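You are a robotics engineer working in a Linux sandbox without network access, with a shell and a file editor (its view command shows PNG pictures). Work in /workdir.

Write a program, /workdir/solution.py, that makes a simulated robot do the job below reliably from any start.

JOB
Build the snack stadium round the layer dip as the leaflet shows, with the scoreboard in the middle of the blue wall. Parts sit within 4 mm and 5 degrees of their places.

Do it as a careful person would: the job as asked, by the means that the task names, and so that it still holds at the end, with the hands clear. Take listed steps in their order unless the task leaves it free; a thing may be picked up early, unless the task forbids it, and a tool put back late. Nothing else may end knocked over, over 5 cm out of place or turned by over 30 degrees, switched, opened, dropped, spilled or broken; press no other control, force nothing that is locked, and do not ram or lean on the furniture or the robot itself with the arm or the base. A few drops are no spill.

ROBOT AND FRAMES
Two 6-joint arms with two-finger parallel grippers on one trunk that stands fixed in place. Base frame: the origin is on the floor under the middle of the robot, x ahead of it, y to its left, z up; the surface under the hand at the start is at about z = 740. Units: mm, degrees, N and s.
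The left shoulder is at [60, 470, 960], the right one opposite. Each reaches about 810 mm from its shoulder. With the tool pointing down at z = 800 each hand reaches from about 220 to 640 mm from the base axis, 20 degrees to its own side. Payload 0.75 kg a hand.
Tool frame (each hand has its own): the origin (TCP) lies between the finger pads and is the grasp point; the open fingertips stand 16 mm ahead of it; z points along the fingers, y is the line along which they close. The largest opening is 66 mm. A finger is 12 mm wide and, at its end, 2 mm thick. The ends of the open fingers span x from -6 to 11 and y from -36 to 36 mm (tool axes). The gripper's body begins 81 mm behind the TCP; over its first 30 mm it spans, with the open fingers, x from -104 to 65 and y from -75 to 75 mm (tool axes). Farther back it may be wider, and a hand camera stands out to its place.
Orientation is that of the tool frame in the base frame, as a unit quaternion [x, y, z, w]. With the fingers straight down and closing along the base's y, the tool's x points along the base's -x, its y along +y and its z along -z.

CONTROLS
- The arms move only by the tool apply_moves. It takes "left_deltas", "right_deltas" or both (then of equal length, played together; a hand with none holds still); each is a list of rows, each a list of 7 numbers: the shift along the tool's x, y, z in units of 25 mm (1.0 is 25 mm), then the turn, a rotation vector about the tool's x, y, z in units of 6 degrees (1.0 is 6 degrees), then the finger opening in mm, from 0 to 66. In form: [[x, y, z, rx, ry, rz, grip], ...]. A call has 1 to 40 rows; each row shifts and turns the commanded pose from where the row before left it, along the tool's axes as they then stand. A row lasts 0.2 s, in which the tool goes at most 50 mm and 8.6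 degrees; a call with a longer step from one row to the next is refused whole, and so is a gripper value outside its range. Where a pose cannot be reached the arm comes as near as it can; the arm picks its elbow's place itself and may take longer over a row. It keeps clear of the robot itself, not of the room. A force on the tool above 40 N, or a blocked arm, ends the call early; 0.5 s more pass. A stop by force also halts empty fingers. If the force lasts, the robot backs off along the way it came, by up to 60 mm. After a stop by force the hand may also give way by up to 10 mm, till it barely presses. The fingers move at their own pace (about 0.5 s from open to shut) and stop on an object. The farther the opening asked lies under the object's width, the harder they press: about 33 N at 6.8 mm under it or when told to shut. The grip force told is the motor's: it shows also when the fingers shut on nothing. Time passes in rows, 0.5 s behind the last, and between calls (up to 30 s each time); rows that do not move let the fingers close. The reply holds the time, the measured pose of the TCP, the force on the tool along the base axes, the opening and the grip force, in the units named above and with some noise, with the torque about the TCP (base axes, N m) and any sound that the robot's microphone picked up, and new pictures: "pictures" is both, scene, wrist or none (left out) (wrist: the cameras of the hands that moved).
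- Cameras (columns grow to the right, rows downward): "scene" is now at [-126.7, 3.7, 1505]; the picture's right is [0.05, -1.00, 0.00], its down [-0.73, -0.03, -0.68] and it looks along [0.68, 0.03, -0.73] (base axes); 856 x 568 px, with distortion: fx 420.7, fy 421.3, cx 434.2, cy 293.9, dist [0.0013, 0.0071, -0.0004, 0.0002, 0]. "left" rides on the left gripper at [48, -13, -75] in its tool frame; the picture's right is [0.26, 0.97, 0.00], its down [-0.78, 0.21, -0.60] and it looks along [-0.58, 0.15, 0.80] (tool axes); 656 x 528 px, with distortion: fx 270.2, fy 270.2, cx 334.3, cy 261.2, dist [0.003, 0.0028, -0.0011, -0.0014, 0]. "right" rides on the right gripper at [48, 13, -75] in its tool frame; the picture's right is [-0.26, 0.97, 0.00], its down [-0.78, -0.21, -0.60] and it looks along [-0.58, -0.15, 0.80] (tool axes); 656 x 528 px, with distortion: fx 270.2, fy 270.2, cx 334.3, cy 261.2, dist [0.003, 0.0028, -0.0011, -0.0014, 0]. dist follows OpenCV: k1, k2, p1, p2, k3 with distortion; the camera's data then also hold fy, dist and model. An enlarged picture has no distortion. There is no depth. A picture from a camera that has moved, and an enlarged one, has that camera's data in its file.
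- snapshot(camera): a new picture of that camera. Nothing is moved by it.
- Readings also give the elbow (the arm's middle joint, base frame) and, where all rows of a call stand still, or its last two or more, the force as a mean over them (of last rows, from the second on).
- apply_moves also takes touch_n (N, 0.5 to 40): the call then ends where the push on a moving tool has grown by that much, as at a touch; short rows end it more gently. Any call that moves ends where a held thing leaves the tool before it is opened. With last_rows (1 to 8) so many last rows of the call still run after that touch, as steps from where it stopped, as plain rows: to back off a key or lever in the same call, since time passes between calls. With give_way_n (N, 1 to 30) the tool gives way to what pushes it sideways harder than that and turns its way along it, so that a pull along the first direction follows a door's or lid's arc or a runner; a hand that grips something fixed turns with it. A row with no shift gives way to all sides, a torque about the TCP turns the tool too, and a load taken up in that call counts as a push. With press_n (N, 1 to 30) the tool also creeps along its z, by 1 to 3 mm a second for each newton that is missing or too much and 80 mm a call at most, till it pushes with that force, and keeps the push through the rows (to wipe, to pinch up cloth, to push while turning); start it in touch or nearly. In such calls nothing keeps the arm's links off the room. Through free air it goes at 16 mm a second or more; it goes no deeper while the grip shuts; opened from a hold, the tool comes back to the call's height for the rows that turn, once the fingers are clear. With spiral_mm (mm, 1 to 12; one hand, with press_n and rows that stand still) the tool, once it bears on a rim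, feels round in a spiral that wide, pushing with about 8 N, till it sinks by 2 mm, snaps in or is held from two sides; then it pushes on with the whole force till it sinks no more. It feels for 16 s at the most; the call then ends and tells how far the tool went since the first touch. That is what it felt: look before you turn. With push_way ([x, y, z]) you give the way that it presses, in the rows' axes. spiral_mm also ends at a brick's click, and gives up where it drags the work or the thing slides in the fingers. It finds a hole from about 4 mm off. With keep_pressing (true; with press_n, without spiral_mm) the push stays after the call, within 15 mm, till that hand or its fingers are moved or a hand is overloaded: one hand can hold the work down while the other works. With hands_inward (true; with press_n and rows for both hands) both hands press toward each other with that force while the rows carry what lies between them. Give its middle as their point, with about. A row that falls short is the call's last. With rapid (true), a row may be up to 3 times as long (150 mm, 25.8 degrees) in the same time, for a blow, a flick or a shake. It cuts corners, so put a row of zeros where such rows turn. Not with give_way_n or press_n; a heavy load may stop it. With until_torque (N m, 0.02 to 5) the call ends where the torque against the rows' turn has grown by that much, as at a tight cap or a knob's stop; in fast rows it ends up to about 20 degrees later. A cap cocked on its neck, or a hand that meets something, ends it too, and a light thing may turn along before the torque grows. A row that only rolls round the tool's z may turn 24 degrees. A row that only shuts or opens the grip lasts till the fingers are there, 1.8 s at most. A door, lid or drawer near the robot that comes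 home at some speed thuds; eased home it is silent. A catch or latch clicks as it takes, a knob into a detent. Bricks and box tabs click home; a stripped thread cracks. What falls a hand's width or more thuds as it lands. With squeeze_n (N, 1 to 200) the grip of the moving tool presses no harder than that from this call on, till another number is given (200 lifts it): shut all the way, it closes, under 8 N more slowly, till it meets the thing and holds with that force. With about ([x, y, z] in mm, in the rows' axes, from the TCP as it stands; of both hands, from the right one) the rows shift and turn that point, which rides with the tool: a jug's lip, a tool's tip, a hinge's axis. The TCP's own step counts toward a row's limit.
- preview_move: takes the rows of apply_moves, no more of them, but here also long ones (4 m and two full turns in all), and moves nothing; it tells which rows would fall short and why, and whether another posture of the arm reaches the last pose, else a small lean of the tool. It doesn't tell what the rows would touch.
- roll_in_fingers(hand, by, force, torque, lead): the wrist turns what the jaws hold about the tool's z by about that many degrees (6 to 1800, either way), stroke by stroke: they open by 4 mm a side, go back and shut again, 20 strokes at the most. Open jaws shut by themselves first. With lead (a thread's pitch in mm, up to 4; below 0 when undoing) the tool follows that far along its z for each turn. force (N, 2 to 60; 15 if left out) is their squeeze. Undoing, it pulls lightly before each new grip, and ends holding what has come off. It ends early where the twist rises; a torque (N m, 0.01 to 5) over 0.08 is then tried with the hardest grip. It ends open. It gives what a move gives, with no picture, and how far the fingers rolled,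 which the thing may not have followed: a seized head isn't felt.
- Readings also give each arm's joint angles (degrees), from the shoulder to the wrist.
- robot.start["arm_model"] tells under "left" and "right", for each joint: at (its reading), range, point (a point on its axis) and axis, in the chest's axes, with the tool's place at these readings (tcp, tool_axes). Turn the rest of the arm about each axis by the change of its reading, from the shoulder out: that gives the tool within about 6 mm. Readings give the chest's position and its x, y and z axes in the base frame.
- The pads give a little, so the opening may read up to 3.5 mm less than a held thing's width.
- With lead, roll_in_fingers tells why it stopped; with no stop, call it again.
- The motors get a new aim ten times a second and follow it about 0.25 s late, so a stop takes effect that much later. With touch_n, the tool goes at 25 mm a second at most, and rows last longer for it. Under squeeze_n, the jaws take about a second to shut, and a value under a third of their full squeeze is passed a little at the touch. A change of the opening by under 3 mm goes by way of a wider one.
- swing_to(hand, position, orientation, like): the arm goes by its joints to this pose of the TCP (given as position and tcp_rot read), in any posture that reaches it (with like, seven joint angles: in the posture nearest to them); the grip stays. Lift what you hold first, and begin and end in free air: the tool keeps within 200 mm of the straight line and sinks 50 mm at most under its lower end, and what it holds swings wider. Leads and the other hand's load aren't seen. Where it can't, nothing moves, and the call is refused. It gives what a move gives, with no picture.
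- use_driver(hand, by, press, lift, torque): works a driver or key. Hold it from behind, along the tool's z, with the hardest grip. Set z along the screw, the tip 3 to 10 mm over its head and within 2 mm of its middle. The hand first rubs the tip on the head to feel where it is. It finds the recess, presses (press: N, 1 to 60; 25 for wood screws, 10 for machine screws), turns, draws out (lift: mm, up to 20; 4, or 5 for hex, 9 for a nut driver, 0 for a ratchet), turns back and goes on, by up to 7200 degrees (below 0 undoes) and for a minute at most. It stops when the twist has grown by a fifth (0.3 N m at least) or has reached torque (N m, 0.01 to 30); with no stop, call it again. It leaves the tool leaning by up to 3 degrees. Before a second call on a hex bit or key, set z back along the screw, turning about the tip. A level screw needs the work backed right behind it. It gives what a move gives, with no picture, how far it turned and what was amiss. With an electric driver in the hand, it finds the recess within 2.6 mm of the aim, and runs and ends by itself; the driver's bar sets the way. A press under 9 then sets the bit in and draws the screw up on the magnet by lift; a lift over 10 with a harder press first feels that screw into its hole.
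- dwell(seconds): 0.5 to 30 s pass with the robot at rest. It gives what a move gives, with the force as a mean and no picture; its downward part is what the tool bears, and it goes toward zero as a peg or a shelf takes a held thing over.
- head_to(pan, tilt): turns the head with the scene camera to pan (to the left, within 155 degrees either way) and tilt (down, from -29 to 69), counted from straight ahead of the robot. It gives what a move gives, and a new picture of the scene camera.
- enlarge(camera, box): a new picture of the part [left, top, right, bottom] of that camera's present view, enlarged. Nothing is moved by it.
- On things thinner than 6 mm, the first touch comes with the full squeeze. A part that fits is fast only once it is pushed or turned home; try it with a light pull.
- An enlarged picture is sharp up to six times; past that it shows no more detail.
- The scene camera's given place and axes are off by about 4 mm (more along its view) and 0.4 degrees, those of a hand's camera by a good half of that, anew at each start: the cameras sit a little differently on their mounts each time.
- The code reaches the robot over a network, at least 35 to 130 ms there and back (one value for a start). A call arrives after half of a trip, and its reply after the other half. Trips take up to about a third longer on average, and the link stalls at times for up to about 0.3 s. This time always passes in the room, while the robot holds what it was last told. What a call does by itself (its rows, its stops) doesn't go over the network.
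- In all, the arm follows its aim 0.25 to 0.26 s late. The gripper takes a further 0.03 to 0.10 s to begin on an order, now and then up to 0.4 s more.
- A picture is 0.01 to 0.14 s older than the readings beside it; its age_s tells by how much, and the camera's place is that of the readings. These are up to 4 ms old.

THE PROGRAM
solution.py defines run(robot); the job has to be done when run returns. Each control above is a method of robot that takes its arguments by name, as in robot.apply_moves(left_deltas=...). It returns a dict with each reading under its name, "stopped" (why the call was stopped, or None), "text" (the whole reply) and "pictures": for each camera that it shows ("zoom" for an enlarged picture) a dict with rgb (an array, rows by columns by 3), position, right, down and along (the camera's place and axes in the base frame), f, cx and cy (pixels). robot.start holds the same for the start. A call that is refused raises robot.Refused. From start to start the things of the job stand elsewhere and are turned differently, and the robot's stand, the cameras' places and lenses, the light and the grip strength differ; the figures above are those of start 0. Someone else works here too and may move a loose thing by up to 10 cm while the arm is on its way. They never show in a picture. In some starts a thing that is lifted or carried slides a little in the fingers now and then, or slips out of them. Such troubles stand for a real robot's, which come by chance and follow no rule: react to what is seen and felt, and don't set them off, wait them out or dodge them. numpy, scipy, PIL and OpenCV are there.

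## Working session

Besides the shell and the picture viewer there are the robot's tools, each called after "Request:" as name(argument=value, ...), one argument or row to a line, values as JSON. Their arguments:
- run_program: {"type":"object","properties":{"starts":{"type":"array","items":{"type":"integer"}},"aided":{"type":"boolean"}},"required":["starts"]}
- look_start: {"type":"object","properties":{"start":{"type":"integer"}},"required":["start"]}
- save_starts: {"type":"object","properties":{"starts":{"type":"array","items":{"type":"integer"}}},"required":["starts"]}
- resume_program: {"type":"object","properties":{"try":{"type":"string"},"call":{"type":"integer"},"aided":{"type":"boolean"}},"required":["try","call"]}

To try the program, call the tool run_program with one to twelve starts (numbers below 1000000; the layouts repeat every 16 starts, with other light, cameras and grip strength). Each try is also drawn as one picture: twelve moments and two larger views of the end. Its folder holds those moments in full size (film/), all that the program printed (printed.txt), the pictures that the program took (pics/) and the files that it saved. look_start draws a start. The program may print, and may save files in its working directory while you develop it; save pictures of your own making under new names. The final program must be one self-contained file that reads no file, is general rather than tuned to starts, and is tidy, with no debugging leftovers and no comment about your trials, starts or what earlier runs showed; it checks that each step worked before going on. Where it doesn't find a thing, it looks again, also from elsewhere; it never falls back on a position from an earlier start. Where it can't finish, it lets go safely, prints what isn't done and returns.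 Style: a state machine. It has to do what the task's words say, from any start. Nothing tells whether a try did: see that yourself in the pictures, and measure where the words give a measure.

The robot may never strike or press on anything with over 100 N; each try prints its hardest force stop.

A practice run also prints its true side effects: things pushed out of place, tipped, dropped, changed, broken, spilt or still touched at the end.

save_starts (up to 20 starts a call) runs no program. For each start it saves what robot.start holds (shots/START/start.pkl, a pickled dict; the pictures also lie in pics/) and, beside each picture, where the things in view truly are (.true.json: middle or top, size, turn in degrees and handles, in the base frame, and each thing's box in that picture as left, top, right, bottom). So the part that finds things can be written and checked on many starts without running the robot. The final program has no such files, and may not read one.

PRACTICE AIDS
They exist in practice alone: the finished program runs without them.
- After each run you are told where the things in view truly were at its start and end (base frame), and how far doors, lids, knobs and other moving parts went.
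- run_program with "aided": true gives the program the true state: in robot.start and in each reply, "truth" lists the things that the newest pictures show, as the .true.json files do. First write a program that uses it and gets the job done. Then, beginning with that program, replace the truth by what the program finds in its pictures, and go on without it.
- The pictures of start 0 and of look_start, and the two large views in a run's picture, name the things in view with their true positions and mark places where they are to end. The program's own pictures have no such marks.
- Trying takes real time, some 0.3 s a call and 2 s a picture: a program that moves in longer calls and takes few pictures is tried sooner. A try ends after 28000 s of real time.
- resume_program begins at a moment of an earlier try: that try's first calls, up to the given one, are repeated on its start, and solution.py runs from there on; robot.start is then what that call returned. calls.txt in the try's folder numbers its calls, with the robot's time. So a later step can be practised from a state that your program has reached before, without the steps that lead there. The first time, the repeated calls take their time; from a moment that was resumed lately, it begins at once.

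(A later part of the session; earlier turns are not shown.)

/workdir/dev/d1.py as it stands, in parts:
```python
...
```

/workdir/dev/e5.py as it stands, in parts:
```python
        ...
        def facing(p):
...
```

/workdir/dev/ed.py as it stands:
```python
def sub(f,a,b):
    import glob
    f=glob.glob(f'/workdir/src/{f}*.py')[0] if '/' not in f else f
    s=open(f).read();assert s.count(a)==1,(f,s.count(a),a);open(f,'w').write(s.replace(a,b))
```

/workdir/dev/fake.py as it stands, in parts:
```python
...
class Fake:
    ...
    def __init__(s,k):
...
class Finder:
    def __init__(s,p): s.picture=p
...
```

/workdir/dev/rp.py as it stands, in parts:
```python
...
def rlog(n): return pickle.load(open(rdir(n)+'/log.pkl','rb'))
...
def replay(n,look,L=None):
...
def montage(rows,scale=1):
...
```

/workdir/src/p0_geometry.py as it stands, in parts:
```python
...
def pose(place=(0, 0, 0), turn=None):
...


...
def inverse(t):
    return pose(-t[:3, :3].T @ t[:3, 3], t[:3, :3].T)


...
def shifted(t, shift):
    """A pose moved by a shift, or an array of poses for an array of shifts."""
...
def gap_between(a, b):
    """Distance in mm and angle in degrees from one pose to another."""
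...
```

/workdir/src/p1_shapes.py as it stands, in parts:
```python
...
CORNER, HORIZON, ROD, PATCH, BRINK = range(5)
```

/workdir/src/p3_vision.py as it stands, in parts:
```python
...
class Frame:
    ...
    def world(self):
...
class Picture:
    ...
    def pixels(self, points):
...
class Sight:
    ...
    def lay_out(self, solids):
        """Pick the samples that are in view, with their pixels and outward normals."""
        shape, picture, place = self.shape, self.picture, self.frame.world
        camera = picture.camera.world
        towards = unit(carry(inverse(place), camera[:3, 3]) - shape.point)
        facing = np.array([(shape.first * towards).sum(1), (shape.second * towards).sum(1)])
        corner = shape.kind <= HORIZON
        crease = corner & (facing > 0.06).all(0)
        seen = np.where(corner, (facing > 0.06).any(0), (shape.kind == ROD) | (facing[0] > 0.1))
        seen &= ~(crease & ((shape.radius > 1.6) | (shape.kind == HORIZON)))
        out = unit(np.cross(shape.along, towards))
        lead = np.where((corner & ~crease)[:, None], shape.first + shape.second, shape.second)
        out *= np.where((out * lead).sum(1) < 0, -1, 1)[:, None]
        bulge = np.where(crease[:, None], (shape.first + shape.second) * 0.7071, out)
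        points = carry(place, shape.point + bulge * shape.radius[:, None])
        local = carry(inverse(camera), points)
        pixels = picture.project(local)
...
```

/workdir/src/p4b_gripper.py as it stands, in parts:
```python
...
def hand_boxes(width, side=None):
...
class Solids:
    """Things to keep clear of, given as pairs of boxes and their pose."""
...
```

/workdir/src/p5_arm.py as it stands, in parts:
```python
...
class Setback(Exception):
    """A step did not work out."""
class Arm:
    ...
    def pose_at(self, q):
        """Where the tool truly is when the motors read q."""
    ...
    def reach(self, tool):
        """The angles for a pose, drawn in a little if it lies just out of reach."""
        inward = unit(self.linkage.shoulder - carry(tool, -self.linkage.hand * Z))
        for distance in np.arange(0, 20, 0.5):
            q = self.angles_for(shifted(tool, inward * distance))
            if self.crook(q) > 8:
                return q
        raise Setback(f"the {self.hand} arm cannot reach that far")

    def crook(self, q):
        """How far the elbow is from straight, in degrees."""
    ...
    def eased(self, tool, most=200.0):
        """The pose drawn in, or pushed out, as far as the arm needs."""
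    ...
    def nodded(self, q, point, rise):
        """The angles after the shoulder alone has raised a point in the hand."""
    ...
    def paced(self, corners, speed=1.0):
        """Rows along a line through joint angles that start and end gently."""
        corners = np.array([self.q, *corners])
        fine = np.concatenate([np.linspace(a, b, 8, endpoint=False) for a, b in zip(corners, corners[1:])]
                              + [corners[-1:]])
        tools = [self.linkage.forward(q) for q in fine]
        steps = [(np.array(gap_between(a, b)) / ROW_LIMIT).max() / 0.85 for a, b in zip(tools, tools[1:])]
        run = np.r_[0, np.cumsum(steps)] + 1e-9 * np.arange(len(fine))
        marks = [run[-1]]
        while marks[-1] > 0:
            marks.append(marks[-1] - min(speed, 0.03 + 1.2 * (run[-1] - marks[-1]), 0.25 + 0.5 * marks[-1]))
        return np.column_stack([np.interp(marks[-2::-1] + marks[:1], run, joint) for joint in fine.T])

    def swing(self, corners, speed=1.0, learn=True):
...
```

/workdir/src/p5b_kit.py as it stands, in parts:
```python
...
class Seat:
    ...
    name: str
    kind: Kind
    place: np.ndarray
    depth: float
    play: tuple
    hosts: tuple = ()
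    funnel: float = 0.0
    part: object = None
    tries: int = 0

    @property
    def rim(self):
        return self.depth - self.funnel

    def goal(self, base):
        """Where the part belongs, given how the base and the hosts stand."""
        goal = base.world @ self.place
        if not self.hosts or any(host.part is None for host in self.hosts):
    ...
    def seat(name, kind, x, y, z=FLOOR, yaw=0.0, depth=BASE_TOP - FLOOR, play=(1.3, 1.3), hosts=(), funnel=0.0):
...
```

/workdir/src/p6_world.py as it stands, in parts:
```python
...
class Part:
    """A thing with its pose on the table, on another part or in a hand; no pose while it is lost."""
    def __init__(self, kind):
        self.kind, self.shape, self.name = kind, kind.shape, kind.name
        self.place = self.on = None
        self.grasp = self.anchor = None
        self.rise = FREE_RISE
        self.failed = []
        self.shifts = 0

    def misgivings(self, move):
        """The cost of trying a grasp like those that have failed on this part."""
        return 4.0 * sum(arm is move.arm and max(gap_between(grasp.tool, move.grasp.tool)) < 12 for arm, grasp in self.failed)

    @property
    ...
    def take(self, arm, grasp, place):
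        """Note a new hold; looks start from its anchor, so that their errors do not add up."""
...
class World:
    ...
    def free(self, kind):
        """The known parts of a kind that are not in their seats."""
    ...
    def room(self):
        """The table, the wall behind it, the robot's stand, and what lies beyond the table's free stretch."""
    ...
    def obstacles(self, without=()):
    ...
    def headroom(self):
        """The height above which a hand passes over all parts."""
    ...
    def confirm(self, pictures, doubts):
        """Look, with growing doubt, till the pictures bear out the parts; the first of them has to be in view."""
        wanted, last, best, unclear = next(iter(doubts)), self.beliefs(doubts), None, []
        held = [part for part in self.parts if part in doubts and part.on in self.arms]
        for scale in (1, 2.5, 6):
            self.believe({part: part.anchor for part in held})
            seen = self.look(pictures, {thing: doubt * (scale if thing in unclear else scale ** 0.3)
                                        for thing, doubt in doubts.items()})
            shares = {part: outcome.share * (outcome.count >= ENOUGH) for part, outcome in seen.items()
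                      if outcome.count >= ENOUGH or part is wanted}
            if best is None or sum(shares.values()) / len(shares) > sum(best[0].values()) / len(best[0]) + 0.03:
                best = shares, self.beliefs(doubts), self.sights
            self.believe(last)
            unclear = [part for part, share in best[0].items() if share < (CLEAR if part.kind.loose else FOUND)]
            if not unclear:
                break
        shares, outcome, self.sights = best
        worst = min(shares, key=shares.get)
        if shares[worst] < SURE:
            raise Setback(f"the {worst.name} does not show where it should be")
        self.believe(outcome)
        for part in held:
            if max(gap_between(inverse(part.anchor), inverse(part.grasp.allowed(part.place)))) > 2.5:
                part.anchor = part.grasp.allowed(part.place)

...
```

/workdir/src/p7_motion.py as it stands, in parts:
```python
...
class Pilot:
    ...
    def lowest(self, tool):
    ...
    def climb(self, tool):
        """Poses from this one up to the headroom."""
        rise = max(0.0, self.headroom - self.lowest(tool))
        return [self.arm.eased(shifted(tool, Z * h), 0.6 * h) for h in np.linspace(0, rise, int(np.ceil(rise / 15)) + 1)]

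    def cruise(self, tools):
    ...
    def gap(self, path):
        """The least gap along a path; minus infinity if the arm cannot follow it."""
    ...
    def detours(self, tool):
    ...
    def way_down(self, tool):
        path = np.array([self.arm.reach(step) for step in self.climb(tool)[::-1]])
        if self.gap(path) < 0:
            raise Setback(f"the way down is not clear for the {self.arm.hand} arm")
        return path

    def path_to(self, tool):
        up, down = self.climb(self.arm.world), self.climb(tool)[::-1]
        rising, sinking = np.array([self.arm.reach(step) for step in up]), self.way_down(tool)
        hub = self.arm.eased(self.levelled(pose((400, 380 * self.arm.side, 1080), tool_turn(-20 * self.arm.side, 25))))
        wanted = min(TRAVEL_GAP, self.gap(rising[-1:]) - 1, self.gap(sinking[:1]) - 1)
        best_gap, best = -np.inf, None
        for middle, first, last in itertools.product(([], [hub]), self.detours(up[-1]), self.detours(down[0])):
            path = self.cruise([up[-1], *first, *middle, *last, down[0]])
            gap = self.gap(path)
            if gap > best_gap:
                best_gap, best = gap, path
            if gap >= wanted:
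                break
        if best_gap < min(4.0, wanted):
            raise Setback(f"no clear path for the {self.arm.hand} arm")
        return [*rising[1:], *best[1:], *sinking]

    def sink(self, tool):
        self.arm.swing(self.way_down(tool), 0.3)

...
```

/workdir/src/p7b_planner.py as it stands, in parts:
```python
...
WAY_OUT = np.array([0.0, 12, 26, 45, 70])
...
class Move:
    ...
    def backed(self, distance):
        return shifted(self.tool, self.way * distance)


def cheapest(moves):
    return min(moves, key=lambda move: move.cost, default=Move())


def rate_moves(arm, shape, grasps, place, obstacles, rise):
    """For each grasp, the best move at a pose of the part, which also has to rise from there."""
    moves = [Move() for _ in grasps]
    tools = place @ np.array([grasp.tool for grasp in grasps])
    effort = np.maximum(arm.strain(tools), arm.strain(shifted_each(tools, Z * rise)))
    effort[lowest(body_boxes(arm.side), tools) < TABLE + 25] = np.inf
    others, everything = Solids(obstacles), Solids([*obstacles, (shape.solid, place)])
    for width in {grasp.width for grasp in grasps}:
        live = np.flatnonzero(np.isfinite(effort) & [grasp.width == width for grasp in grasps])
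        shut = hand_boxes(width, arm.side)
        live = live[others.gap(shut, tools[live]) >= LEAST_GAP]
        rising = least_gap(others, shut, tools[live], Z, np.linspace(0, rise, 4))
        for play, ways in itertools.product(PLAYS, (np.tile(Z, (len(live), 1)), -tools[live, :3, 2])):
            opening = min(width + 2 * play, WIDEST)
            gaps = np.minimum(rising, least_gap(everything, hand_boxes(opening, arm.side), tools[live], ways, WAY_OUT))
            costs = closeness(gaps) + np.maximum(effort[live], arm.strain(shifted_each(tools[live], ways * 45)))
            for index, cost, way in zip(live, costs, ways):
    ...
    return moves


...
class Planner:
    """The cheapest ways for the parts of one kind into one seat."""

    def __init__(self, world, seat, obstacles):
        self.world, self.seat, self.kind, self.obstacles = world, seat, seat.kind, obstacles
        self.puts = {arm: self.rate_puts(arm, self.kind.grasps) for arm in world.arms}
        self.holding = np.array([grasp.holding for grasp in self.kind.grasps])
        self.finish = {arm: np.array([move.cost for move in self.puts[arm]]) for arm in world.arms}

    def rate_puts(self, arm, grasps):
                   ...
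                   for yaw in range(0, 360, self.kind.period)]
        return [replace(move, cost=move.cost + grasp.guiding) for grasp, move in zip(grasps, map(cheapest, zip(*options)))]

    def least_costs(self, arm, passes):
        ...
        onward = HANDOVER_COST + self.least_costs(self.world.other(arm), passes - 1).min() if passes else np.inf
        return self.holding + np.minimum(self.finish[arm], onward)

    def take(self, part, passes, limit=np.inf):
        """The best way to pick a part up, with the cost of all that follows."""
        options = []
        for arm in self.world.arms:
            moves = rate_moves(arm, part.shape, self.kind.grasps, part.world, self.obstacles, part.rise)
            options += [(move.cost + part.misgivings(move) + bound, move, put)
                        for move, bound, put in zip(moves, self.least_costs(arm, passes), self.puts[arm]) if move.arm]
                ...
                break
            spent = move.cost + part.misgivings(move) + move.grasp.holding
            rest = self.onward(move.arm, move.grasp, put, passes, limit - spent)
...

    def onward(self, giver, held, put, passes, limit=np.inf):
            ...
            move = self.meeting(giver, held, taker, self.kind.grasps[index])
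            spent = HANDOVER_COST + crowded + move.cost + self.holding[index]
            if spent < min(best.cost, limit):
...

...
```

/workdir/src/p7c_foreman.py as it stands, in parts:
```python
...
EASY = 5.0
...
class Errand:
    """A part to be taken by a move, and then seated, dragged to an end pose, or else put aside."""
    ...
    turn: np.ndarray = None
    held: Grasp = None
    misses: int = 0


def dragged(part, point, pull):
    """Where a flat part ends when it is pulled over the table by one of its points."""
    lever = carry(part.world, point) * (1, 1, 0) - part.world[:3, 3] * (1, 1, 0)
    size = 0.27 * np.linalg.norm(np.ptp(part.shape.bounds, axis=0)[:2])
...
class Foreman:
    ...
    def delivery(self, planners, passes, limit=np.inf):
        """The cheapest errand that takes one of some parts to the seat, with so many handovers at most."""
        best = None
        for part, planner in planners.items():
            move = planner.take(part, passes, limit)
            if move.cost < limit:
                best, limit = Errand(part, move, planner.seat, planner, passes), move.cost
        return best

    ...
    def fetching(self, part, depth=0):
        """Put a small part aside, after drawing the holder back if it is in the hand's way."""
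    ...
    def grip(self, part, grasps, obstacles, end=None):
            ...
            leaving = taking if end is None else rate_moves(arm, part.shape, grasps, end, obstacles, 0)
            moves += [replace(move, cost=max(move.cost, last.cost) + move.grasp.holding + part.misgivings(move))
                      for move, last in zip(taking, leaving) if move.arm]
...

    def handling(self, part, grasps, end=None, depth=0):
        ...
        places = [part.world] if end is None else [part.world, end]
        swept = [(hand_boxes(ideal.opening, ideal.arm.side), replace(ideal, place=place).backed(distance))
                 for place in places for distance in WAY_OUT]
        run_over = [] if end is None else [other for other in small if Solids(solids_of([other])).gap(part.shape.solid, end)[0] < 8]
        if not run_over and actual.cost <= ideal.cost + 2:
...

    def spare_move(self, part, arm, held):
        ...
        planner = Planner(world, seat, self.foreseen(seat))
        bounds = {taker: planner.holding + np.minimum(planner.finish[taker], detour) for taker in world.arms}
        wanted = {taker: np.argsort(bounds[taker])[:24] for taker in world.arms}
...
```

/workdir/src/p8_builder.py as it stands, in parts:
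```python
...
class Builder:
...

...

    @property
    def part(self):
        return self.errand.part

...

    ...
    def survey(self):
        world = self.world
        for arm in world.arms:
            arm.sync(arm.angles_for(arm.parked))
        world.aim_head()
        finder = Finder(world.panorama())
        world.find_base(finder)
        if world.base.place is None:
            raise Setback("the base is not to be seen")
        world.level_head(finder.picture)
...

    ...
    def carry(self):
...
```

```bash
cd /workdir/dev; tail -12 /tmp/fb.txt | cut -c1-220; tail -4 /tmp/fa.txt | cut -c1-200; pkill -f fake.py; cat > e.py <<'EOF'
from ed import sub
sub('p0','    return pose(-t[:3, :3].T @ t[:3, 3], t[:3, :3].T)','    return np.linalg.inv(t)')
sub('p3_','''seen = np.where(corner, (facing > 0.06).any(0), (shape.kind == ROD) | (facing[0] > 0.1))''','''seen = np.where(corner, crease | (facing[0] * facing[1] < 0), (shape.kind == ROD) | (facing[0] > 0.1))''')

# arm
sub('p5_','''"""The angles for a pose, drawn in a little if it lies just out of reach."""''','''"""The angles for a pose, drawn in a little if it lies just out of reach; NaN if it lies farther out."""''')
sub('p5_','''        raise Setback(f"the {self.hand} arm cannot reach that far")

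    def crook''','''        return np.full(6, np.nan)

    def crook''')
sub('p5_','''        corners = np.array([self.q, *corners])
''','''        corners = np.array([self.q, *corners])
        if not np.isfinite(corners).all():
            raise Setback(f"the {self.hand} arm cannot reach that far")
''')

# pilot
sub('p7_','''        """Poses from this one up to the headroom."""
        rise = max(0.0, self.headroom - self.lowest(tool))
        return [self.arm.eased(shifted(tool, Z * h), 0.6 * h) for h in np.linspace(0, rise, int(np.ceil(rise / 15)) + 1)]
''','''        """Joint angles from a pose up to the headroom, drawn in on the way as far as there is room."""
        arm, rise = self.arm, max(0.0, self.headroom - self.lowest(tool))
        heights = np.linspace(0, rise, int(np.ceil(rise / 15)) + 1)
        paths = [np.array([arm.reach(arm.eased(shifted(tool, Z * h), slope * h)) for h in heights]) for slope in (0.6, 0.3, 0)]
        return max(paths, key=lambda path: min(self.gap(path[len(path) > 1:]), 3))
''')
sub('p7_','''        path = np.array([self.arm.reach(step) for step in self.climb(tool)[::-1]])
''','''        path = self.climb(tool)[::-1]
''')
sub('p7_','''    def path_to(self, tool):
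        up, down = self.climb(self.arm.world), self.climb(tool)[::-1]
        rising, sinking = np.array([self.arm.reach(step) for step in up]), self.way_down(tool)
''','''    def way_up(self):
        """From where the arm is; by the shoulder alone if it is too far stretched to rise straight."""
        arm, path = self.arm, self.climb(self.arm.world)
        if np.isfinite(path).all():
            return path
        return np.array([arm.nodded(arm.q, arm.world[:3, 3], 15.0 * step) for step in range(len(path))])

    def path_to(self, tool):
        rising, sinking = self.way_up(), self.way_down(tool)
        up, down = self.arm.pose_at(rising[-1]), self.arm.pose_at(sinking[0])
''')
sub('p7_','self.detours(up[-1]), self.detours(down[0])','self.detours(up), self.detours(down)')
sub('p7_','[up[-1], *first, *middle, *last, down[0]]','[up, *first, *middle, *last, down]')
sub('p7_','''    def sink(self, tool):
''','''    def rise(self):
        self.arm.swing(self.way_up(), 0.3)

    def over(self, tool):
        return self.arm.pose_at(self.way_down(tool)[0])

    def sink(self, tool):
''')

# planner
sub('p7b','''    for width in {grasp.width for grasp in grasps}:
        live = np.flatnonzero(np.isfinite(effort) & [grasp.width == width for grasp in grasps])
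        shut = hand_boxes(width, arm.side)
''','''    widths = [(grasp.width, (grasp.squared or grasp).width) for grasp in grasps]
    for width, last in set(widths):
        live = np.flatnonzero(np.isfinite(effort) & [pair == (width, last) for pair in widths])
        shut = hand_boxes(last, arm.side)
''')
sub('p7b','''    def __init__(self, world, seat, obstacles):
        self.world, self.seat, self.kind, self.obstacles = world, seat, seat.kind, obstacles
        self.puts = {arm: self.rate_puts(arm, self.kind.grasps) for arm in world.arms}
        self.holding = np.array([grasp.holding for grasp in self.kind.grasps])
''','''    def __init__(self, world, seat, obstacles, part=None):
        self.world, self.seat, self.kind, self.obstacles = world, seat, seat.kind, obstacles
        self.part = part or Part(self.kind)
        self.puts = {arm: self.rate_puts(arm, self.kind.grasps) for arm in world.arms}
        self.holding = {arm: np.array([self.part.holding(arm, grasp) for grasp in self.kind.grasps]) for arm in world.arms}
''')
sub('p7b','"""The cheapest ways for the parts of one kind into one seat."""','"""The cheapest ways into one seat, for a part or for any of its kind."""')
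sub('p7b','''        return [replace(move, cost=move.cost + grasp.guiding) for grasp, move in zip(grasps, map(cheapest, zip(*options)))]''',
'''        return [replace(move, cost=move.cost + self.part.guiding(arm, grasp))
                for grasp, move in zip(grasps, map(cheapest, zip(*options)))]''')
sub('p7b','return self.holding + np.minimum(self.finish[arm], onward)','return self.holding[arm] + np.minimum(self.finish[arm], onward)')
sub('p7b','''    def take(self, part, passes, limit=np.inf):
        """The best way to pick a part up, with the cost of all that follows."""
        options = []
''','''    def take(self, passes, limit=np.inf):
        """The best way to pick the part up, with the cost of all that follows."""
        part, options = self.part, []
''')
sub('p7b','(move.cost + part.misgivings(move) + bound, move, put)','(move.cost + bound, move, put)')
sub('p7b','spent = move.cost + part.misgivings(move) + move.grasp.holding','spent = move.cost + part.holding(move.arm, move.grasp)')
sub('p7b','self.holding[index]','self.holding[taker][index]')

# foreman
sub('p7c','''    held: Grasp = None
    misses: int = 0
''','''    held: Grasp = None
    hold: np.ndarray = None
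    routes: int = 0
    misses: int = 0
    lesson: float = 0.0
    offset: tuple = (0.0, 0.0)
''')
sub('p7c','''        world = self.world
        planners = {part: Planner(world, seat, world.obstacles([part])) for part in world.free(seat.kind)}
        if seat.kind.pinches:
            errand = self.delivery(planners, 0, 2 * EASY)
            for part in sorted(planners, key=lambda part: (part.shifts, abs(part.world[1, 3] - world.base.world[1, 3]))):
                errand = errand or self.fetching(part)
        return errand or self.delivery(planners, 1) or self.delivery(planners, 2)
''','''        world, planners = self.world, self.planners(seat)
        if seat.kind.pinches:
            errand = self.delivery(planners, 0, 2 * EASY)
            for part in sorted(world.free(seat.kind), key=lambda part: (part.shifts, abs(part.world[1, 3] - world.base.world[1, 3]))):
                errand = errand or self.fetching(part)
        return errand or self.delivery(planners, 1) or self.delivery(planners, 2) or self.unblocking(seat)

    def planners(self, seat, away=()):
        return [Planner(self.world, seat, self.world.obstacles([part, *away]), part) for part in self.world.free(seat.kind)]

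    def unblocking(self, seat):
        """Put aside a small part that stands in the way of a delivery."""
        small = [part for part in self.small_parts if part.kind is not seat.kind]
        ideal = small and self.delivery(self.planners(seat, small), 2)
        if not ideal:
            return None
        self.reserved += ideal.move.swept
        return self.fetching(min(small, key=lambda part: Solids(ideal.move.swept).gap(part.shape.solid, part.world)[0]))
''')
sub('p7c','''        for part, planner in planners.items():
            move = planner.take(part, passes, limit)
            if move.cost < limit:
                best, limit = Errand(part, move, planner.seat, planner, passes), move.cost''','''        for planner in planners:
            move = planner.take(passes, limit)
            if move.cost < limit:
                best, limit = Errand(planner.part, move, planner.seat, planner, passes), move.cost''')
sub('p7c','max(move.cost, last.cost) + move.grasp.holding + part.misgivings(move))','max(move.cost, last.cost) + part.holding(arm, move.grasp))')
sub('p7c','''        swept = [(hand_boxes(ideal.opening, ideal.arm.side), replace(ideal, place=place).backed(distance))
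                 for place in places for distance in WAY_OUT]
''','''        swept = [solid for place in places for solid in replace(ideal, place=place).swept]
''')
sub('p7b','''        return shifted(self.tool, self.way * distance)
''','''        return shifted(self.tool, self.way * distance)

    @property
    def swept(self):
        return [(hand_boxes(self.opening, self.arm.side), self.backed(distance)) for distance in WAY_OUT]
''')
sub('p7c','planner.holding + np.minimum','planner.holding[taker] + np.minimum')

# world
sub('p6','''        self.failed = []
        self.shifts = 0

    def misgivings(self, move):
        """The cost of trying a grasp like those that have failed on this part."""
        return 4.0 * sum(arm is move.arm and max(gap_between(grasp.tool, move.grasp.tool)) < 12 for arm, grasp in self.failed)
''','''        self.bad_takes, self.bad_puts = [], []
        self.shifts = 0

    def holding(self, arm, grasp):
        """The cost of taking this part by a grasp, which grows when ones like it have failed."""
        return grasp.holding + 3 * sum(move.resembles(arm, grasp) for move in self.bad_takes)

    def guiding(self, arm, grasp):
        return grasp.guiding + 6 * sum(move.resembles(arm, grasp) for move in self.bad_puts)
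''')
sub('p7b','''    @property
    def swept(self):''','''    def resembles(self, arm, grasp):
        return arm is self.arm and max(gap_between(grasp.tool, self.grasp.tool)) < 12

    @property
    def swept(self):''')
sub('p6','''            if best is None or sum(shares.values()) / len(shares) > sum(best[0].values()) / len(best[0]) + 0.03:
''','''            if best is None or sum(shares.get(part, 0) - share for part, share in best[0].items()) > 0.03 + 0.015 * scale:
''')
sub('p5b','    tries: int = 0\n','')
EOF
python3 e.py
```

```text
   881 pennant[539. 178.]->left pennant [1s] l(0,0,55|h-0 t50 o16z)1.3  [0s] l(0,0,55|h-0 t50 o16z)0.8  CHOOSE: no pennant can be brought to its place
CHOOSE: no pennant can be brought to its place
CHOOSE: no pennant can be brought to its place
CHOOSE: no pennant can be brought to its place
CHOOSE: no pennant can be brought to its place
CHOOSE: no pennant can be brought to its place
CHOOSE: no pennant can be brought to its place
CHOOSE: no pennant can be brought to its place
Not done: right pennant

== 11 sim 918 calls 430 pics 435 cpu 244
start 12
   131 dip dish[ 357. -405.]->dip dish [2s] r(-72,0,57|h-90 t-0 o16v)0.6  [0s] r(-72,0,57|h-90 t-0 o16v)0.3  
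   159 blue tray[ 526. -406.]->blue tray [3s] r(-30,0,39|h-0 t10 o10v)6.9  [0s] r(-30,0,39|h-0 t10 o4z)4.2  
   192 red tray[ 460. -382.]->red tray [5s] r(0,0,39|h-0 t10 o16z)4.7  [0s] r(0,0,39|h-0 t10 o4v)4.0  
   220 white tray[ 606. -332.]->white tray [3s] r(-30,0,39|h-0 t40 o16z)4.4  [0s] r(-30,0,39|h-0 t40 o16v)2.6  
```

```bash
cd /workdir; for d in 020_start6 020_start7 020_start2; do echo == $d; awk '/ERRAND pennant/{f=1} f' runs/$d/log.txt | grep -E "ERRAND|route|^  [A-Z]|    L" | sed -E 's/c\[[^]]*\]//g; s/ +/ /g; s/\| (base|corner)[^|]*//g; s/\| [lr]\[[^]]*\]//g; s/ call.*//; s/ x[0-9] [0-9.]+s pennant//' | awk '/^ (CARRY|ALIGN|PECK|PUSH|RELEASE|BACK|LIFT|TAKE|MEET|GRASP|APPR|ROUTE|CHOO|RECO|SEAR|INSP)/{st=$1;next} {print st,$0}' | grep -v "^APPR\|^GRASP\|^SEARCH" | cut -c1-150; done
```

```text
== 020_start6
 ERRAND pennant[601. 287.]->left pennant cpu1 l(0,0,55|h-0 t20 o16z)0.2
LIFT  L119 0.97x50/0.85x91 [ 0.4 0.4 -0.3 -0.2 0.9 0.1] w3.6 
ROUTE  route l(0,0,55|h-0 t20 o16v)0.0 [560. 202.4 808. ]
CARRY  L120 0.91x53/0.79x91 [ 1.8 -0.8 0.2 0.1 0.1 -1.8] w3.6 ERR[-2.8 -1.1 81.4 -0.6 0.1 1.8] 
CARRY  L121 0.96x49/0.85x86/0.97x49 [-1.1 0.4 -2.6 1.2 -0.1 5.2] w3.6 ERR[ 1. 0.8 41.1 1.3 -0.2 -5.5] 
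ALIGN  L122 0.92x57/0.84x88/0.95x58 [-0. -0.1 -0.2 0.6 -0.3 0.9] w3.6 ERR[ 1. 2.2 31.8 1.1 -0.9 -0.9] h11.9 a0.52
PECK  L123 0.91x39/0.84x77/0.92x40 [ 1.3 -0.2 2. -1.3 1. -4.4] w3.6 ERR[-0.8 -0.6 11.6 -0.8 0.9 3.7] h-8.3 a2.71
PUSH  L124 0.88x19/0.82x58/0.93x19 [ 0.4 0.1 0.7 -0.6 -0.1 -1.5] w3.6 ERR[-0.2 0.4 -2.1 0.3 -0. 1.5] h-22.1 a11.02
RELEASE  L125 0.91x162/0.81x156 [-0.6 0.4 -1.5 0.5 0.9 -0. ] w20.6 ERR[-0. 0.4 -1.5 0.5 0.9 -0. ] 
CHOOSE ERRAND pennant[550. 288.]->right pennant cpu2 l(0,0,86|h-0 t-0 o6v)18.4
LIFT  L128 0.81x79/0.88x136 [-0.1 0.7 0.3 -0.2 0.3 -1.1] w3.6 
ROUTE  route r(0,0,46|h-0 t80 o16z)15.6 [354.8 62.5 927.6]
MEET  L129 0.97x92/0.87x141 [ 5.3 -0.6 2.9 0.2 2.1 4. ] w3.6 
TAKE_OVER  L132 0.95x52/0.83x145 [-0.5 0.5 0.6 -0.1 -0.2 0.2] w1.3 
ROUTE  route r(0,0,46|h-0 t80 o16v)2.9 [ 571.8 -124.1 808. ]
CARRY  L133 0.96x50/0.82x156 [-1. -0.1 -0. -6.1 0.2 -1.3] w1.3 ERR[ 0.8 -2.4 123.8 -0.8 -0.2 6.2] 
ROUTE  route r(-0,-0,45|h-7 t80 o16v)3.2 [ 572.2 -124. 808. ]
CARRY  L134 0.97x50/0.83x157 [-0.8 -0. 0.2 -0.7 -0. 0. ] w1.3 ERR[ 0.5 1.8 118.1 0.5 0.1 0.8] 
CARRY  L135 0.95x48/0.82x154/0.95x48 [ 0.2 -0. -0.1 0.2 0.1 -0.1] w1.3 ERR[ 1.6 2.1 38.9 -0.5 0.4 -0.1] 
ALIGN  L136 0.97x48/0.82x153/0.96x48 [-0.1 0. -0.2 0.3 0.1 0.1] w1.3 ERR[ 1.4 -3.1 31.3 -1.3 0.2 -0.1] h11.4 a1.82
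ALIGN  L137 0.95x50/0.83x153/0.97x49 [ 0.1 0. -0.1 0.2 0.1 0.1] w1.3 ERR[ 0.9 -2.3 29.2 -1.4 0.5 -0. ] h9.3 a0.93
ALIGN  L138 0.95x48/0.83x153/0.96x48 [-0. 0. -0.1 0.2 0.1 0.1] w1.3 ERR[ 1. -3.5 33.2 -1.8 0.1 -0.6] h13.3 a1.97
PECK  L139 0.97x33/0.84x137/0.96x33 [ 0.9 0.1 -0. 0.3 0. 0.4] w1.3 ERR[-0.4 0.4 11.4 1. 0.4 -1.3] h-8.6 a2.98
PUSH  L140 0.95x14/0.80x121/0.94x14 [ 0.3 0.1 0.2 0.2 -0.1 0.2] w1.3 ERR[-0.2 0.4 -0.6 0.1 -0. -0.5] h-20.6 a8.38
RELEASE  L141 0.93x117/0.82x136 [ 0.4 -0.4 -2.2 0.3 -2.2 -3.6] w21.2 ERR[-0.2 0.5 -2.2 -0.3 2.2 -3.6] 
== 020_start7
 ERRAND pennant[600. 238.]->left pennant cpu1 l(0,0,55|h-0 t10 o16z)1.4
LIFT  L53 0.92x40/0.68x87 [-1.1 0.8 0.2 -1.3 0.2 -4. ] w3.7 
ROUTE  route l(-1,-0,54|h-4 t10 o16z)1.5 [549.4 154.6 808. ]
CARRY  L54 0.88x48/0.81x86 [ 1.8 -0.5 -1. 0.2 -0. -0.7] w3.7 ERR[-4.4 -3.2 85.9 -0.2 -0.2 0.5] 
CARRY  L55 0.95x39/0.86x79/0.95x39 [-0.5 -0.1 -2.6 1.1 0.2 6. ] w3.7 ERR[ 1.8 2.7 47.3 0.9 -0.3 -6.1] 
ALIGN  L56 0.86x44/0.86x83/0.89x45 [ 0.2 -0.1 -0.4 -0.1 -0.1 0.2] w3.7 ERR[ 1.3 2.8 34.9 1.5 -1. -0. ] h15.0 a0.33
PECK  L57 0.87x34/0.86x73/0.92x34 [ 0.7 -0. 2.1 -0.9 0.4 -5. ] w3.7 ERR[-0.7 0.6 14.5 0.3 0.3 5.1] h-5.5 a3.75
PUSH  L58 0.90x13/0.85x50/0.86x13 [ 0.2 -0.3 0.9 0.8 -0. 0.2] w3.7 ERR[-0.3 0.2 -1.2 -0.4 -0.1 -0.1] h-21.2 a9.23
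RELEASE  L59 0.82x166/0.85x166 [-1.3 -0.1 -0.8 -0.7 1.9 -3.3] w20.7 ERR[-0.5 0.2 -0.8 -0.7 1.9 -3.3] 
CHOOSE ERRAND pennant[550. 232.]->right pennant cpu1 l(0,0,86|h-0 t-0 o6v)18.6
LIFT  L62 0.81x70/0.93x134 [-0.7 1.1 1.2 -0.7 -0. -4.5] w3.7 
ROUTE  route r(0,0,46|h-0 t80 o16z)15.3 [354.9 -27.6 928.3]
MEET  L63 0.90x71/0.89x99 [ 0.7 -0.9 -0.5 0.6 0.1 4.6] w3.7 
TAKE_OVER  L66 0.88x46/0.82x146 [-3.8 0.3 0.2 -3.9 -0. -1. ] w1.0 
ROUTE  route r(0,-1,43|h-4 t80 o16v)5.7 [ 550.3 -171.1 808. ]
CARRY  L67 0.93x44/0.82x155 [-1.3 0. -0.5 -0.3 0.5 0.2] w1.0 ERR[ -0.3 0.6 127.2 0. 0.3 0.4] 
CARRY  L68 0.95x44/0.81x155/0.92x44 [-0.1 -0.2 2. 0.7 -0.1 0.2] w1.0 ERR[ 1.4 -0.9 38.9 0.1 -0.4 -0.6] 
ALIGN  L69 0.92x44/0.82x155/0.93x44 [ 0.1 0.3 -2.1 0.2 -0. 0.1] w1.0 ERR[ 0.9 -2.5 32.4 -1.8 -0. 0. ] h12.4 a0.76
PECK  L70 0.95x35/0.82x146/0.94x35 [ 0.6 0.2 -0.6 0.1 -0.1 0.4] w1.0 ERR[-0. 0.5 17.1 0.1 0.2 0. ] h-2.9 a0.50
PUSH  L71 0.93x8/0.80x121/0.82x8 [ 0.7 0.3 0.2 0.1 -0.1 0.6] w1.0 ERR[ 0. 0.6 -1.2 0.2 -0.2 -0.2] h-21.2 a9.99
RELEASE  L72 0.93x115/0.83x135 [-0. -0.5 -2.2 0.2 -0.6 -3.6] w20.7 ERR[ 0.2 0.6 -2.2 -0.2 0.6 -3.6] 
INSPECT  L73 x1 0.1s base 0.98x260 [ 0.3 -0. 0. 0. 0. -0. ] 
== 020_start2
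 ERRAND pennant[529. 198.]->left pennant cpu1 l(0,0,55|h-0 t40 o16z)1.4
LIFT  L52 0.94x66/0.75x106 [-3.8 1.5 0.4 -1.4 -0. -0.5] w3.4 
ROUTE  route l(0,0,55|h-0 t40 o16z)1.3 [600.3 105.4 808. ]
CARRY  L53 0.84x62/0.83x110 [ 1.4 -0.3 -2.8 3.7 0.2 4.9] w3.4 ERR[-9.5 -6. 89.8 0.7 0. -6.1] 
ROUTE  route l(2,0,53|h5 t40 o16z)0.6 [599.9 105.3 808. ]
CARRY  L54 0.91x60/0.84x116 [-0.6 0. -0.8 0.1 -0.1 0.5] w3.4 ERR[-1.5 0.5 87.3 0.6 0. -0.2] 
CARRY  L55 0.92x57/0.82x118/0.94x57 [ 0. -0.1 0.2 0.2 -0. -0. ] w3.4 ERR[-0.8 0.5 36.4 -0.4 0.1 0.4] 
ALIGN  L56 0.91x58/0.83x114/0.94x58 [-0. -0. -0.1 -0.1 0. -0.2] w3.4 ERR[ 1.7 2.5 36.6 1.1 -0.9 0.3] h16.7 a0.67
PECK  L57 0.89x41/0.84x95/0.95x40 [ 0.5 -0.1 0.7 -0.3 0.1 -0.9] w3.4 ERR[-0.5 -0.6 10.6 -1.2 0.4 1.5] h-9.3 a2.50
PUSH  L58 0.86x27/0.81x81/0.95x27 [ 0.6 -0.5 -0.1 0.4 0.8 -0.7] w3.4 ERR[-0.2 -0.7 -0.7 -0.8 0.3 0.6] h-20.6 a6.67
RELEASE  L59 0.78x136/0.87x166 [-0.7 -0.4 -0.2 -0.5 2.3 1. ] w21.7 ERR[-0.5 -0.2 -0.2 -0.5 2.3 1. ] 
```

```bash
cd /workdir/dev; cat >> rp.py <<'EOF'
def crop(p,sights,pt,mm,dots=True):
    c=p.pixels(np.array([pt]))[0].astype(int);r=int(mm*p.focal[0]/np.linalg.norm(pt-p.camera.world[:3,3]))
    big=cv2.copyMakeBorder(p.rgb,999,999,999,999,cv2.BORDER_CONSTANT);c=np.clip(c,-500,1300)
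    im=cv2.resize(big[999+c[1]-r:999+c[1]+r,999+c[0]-r:999+c[0]+r],(528,528),interpolation=cv2.INTER_CUBIC)
    for g in sights:
        if dots and g.picture is p and g.count:
            for q,w in zip(g.pixels,g.support): cv2.circle(im,tuple(((q-c+r+.5)*264/r*8).astype(int)),12,(0,255,0) if w>.5 else (255,0,255),-1,cv2.LINE_AA,3)
    return im
EOF
cat > t.py <<'EOF'
from rp import *
rows=[]
for r,ns in (('020_start7',(71,72)),('020_start2',(58,59))):
  L=rlog(r);row=[];pt=None
  for n in ns:
    B,P,D=replay(r,n,L);W=B.world;part=next(iter(D));W.confirm(P,D)
    if pt is None: pt=carry(part.world,(20,0,80))
    row+=[crop(P[1],W.sights,pt,32)]
  row+=[crop(P[0],W.sights,pt,40)]
  rows.append(row)
montage(rows,.85)
EOF
python3 t.py
```

```text
(no output)
```

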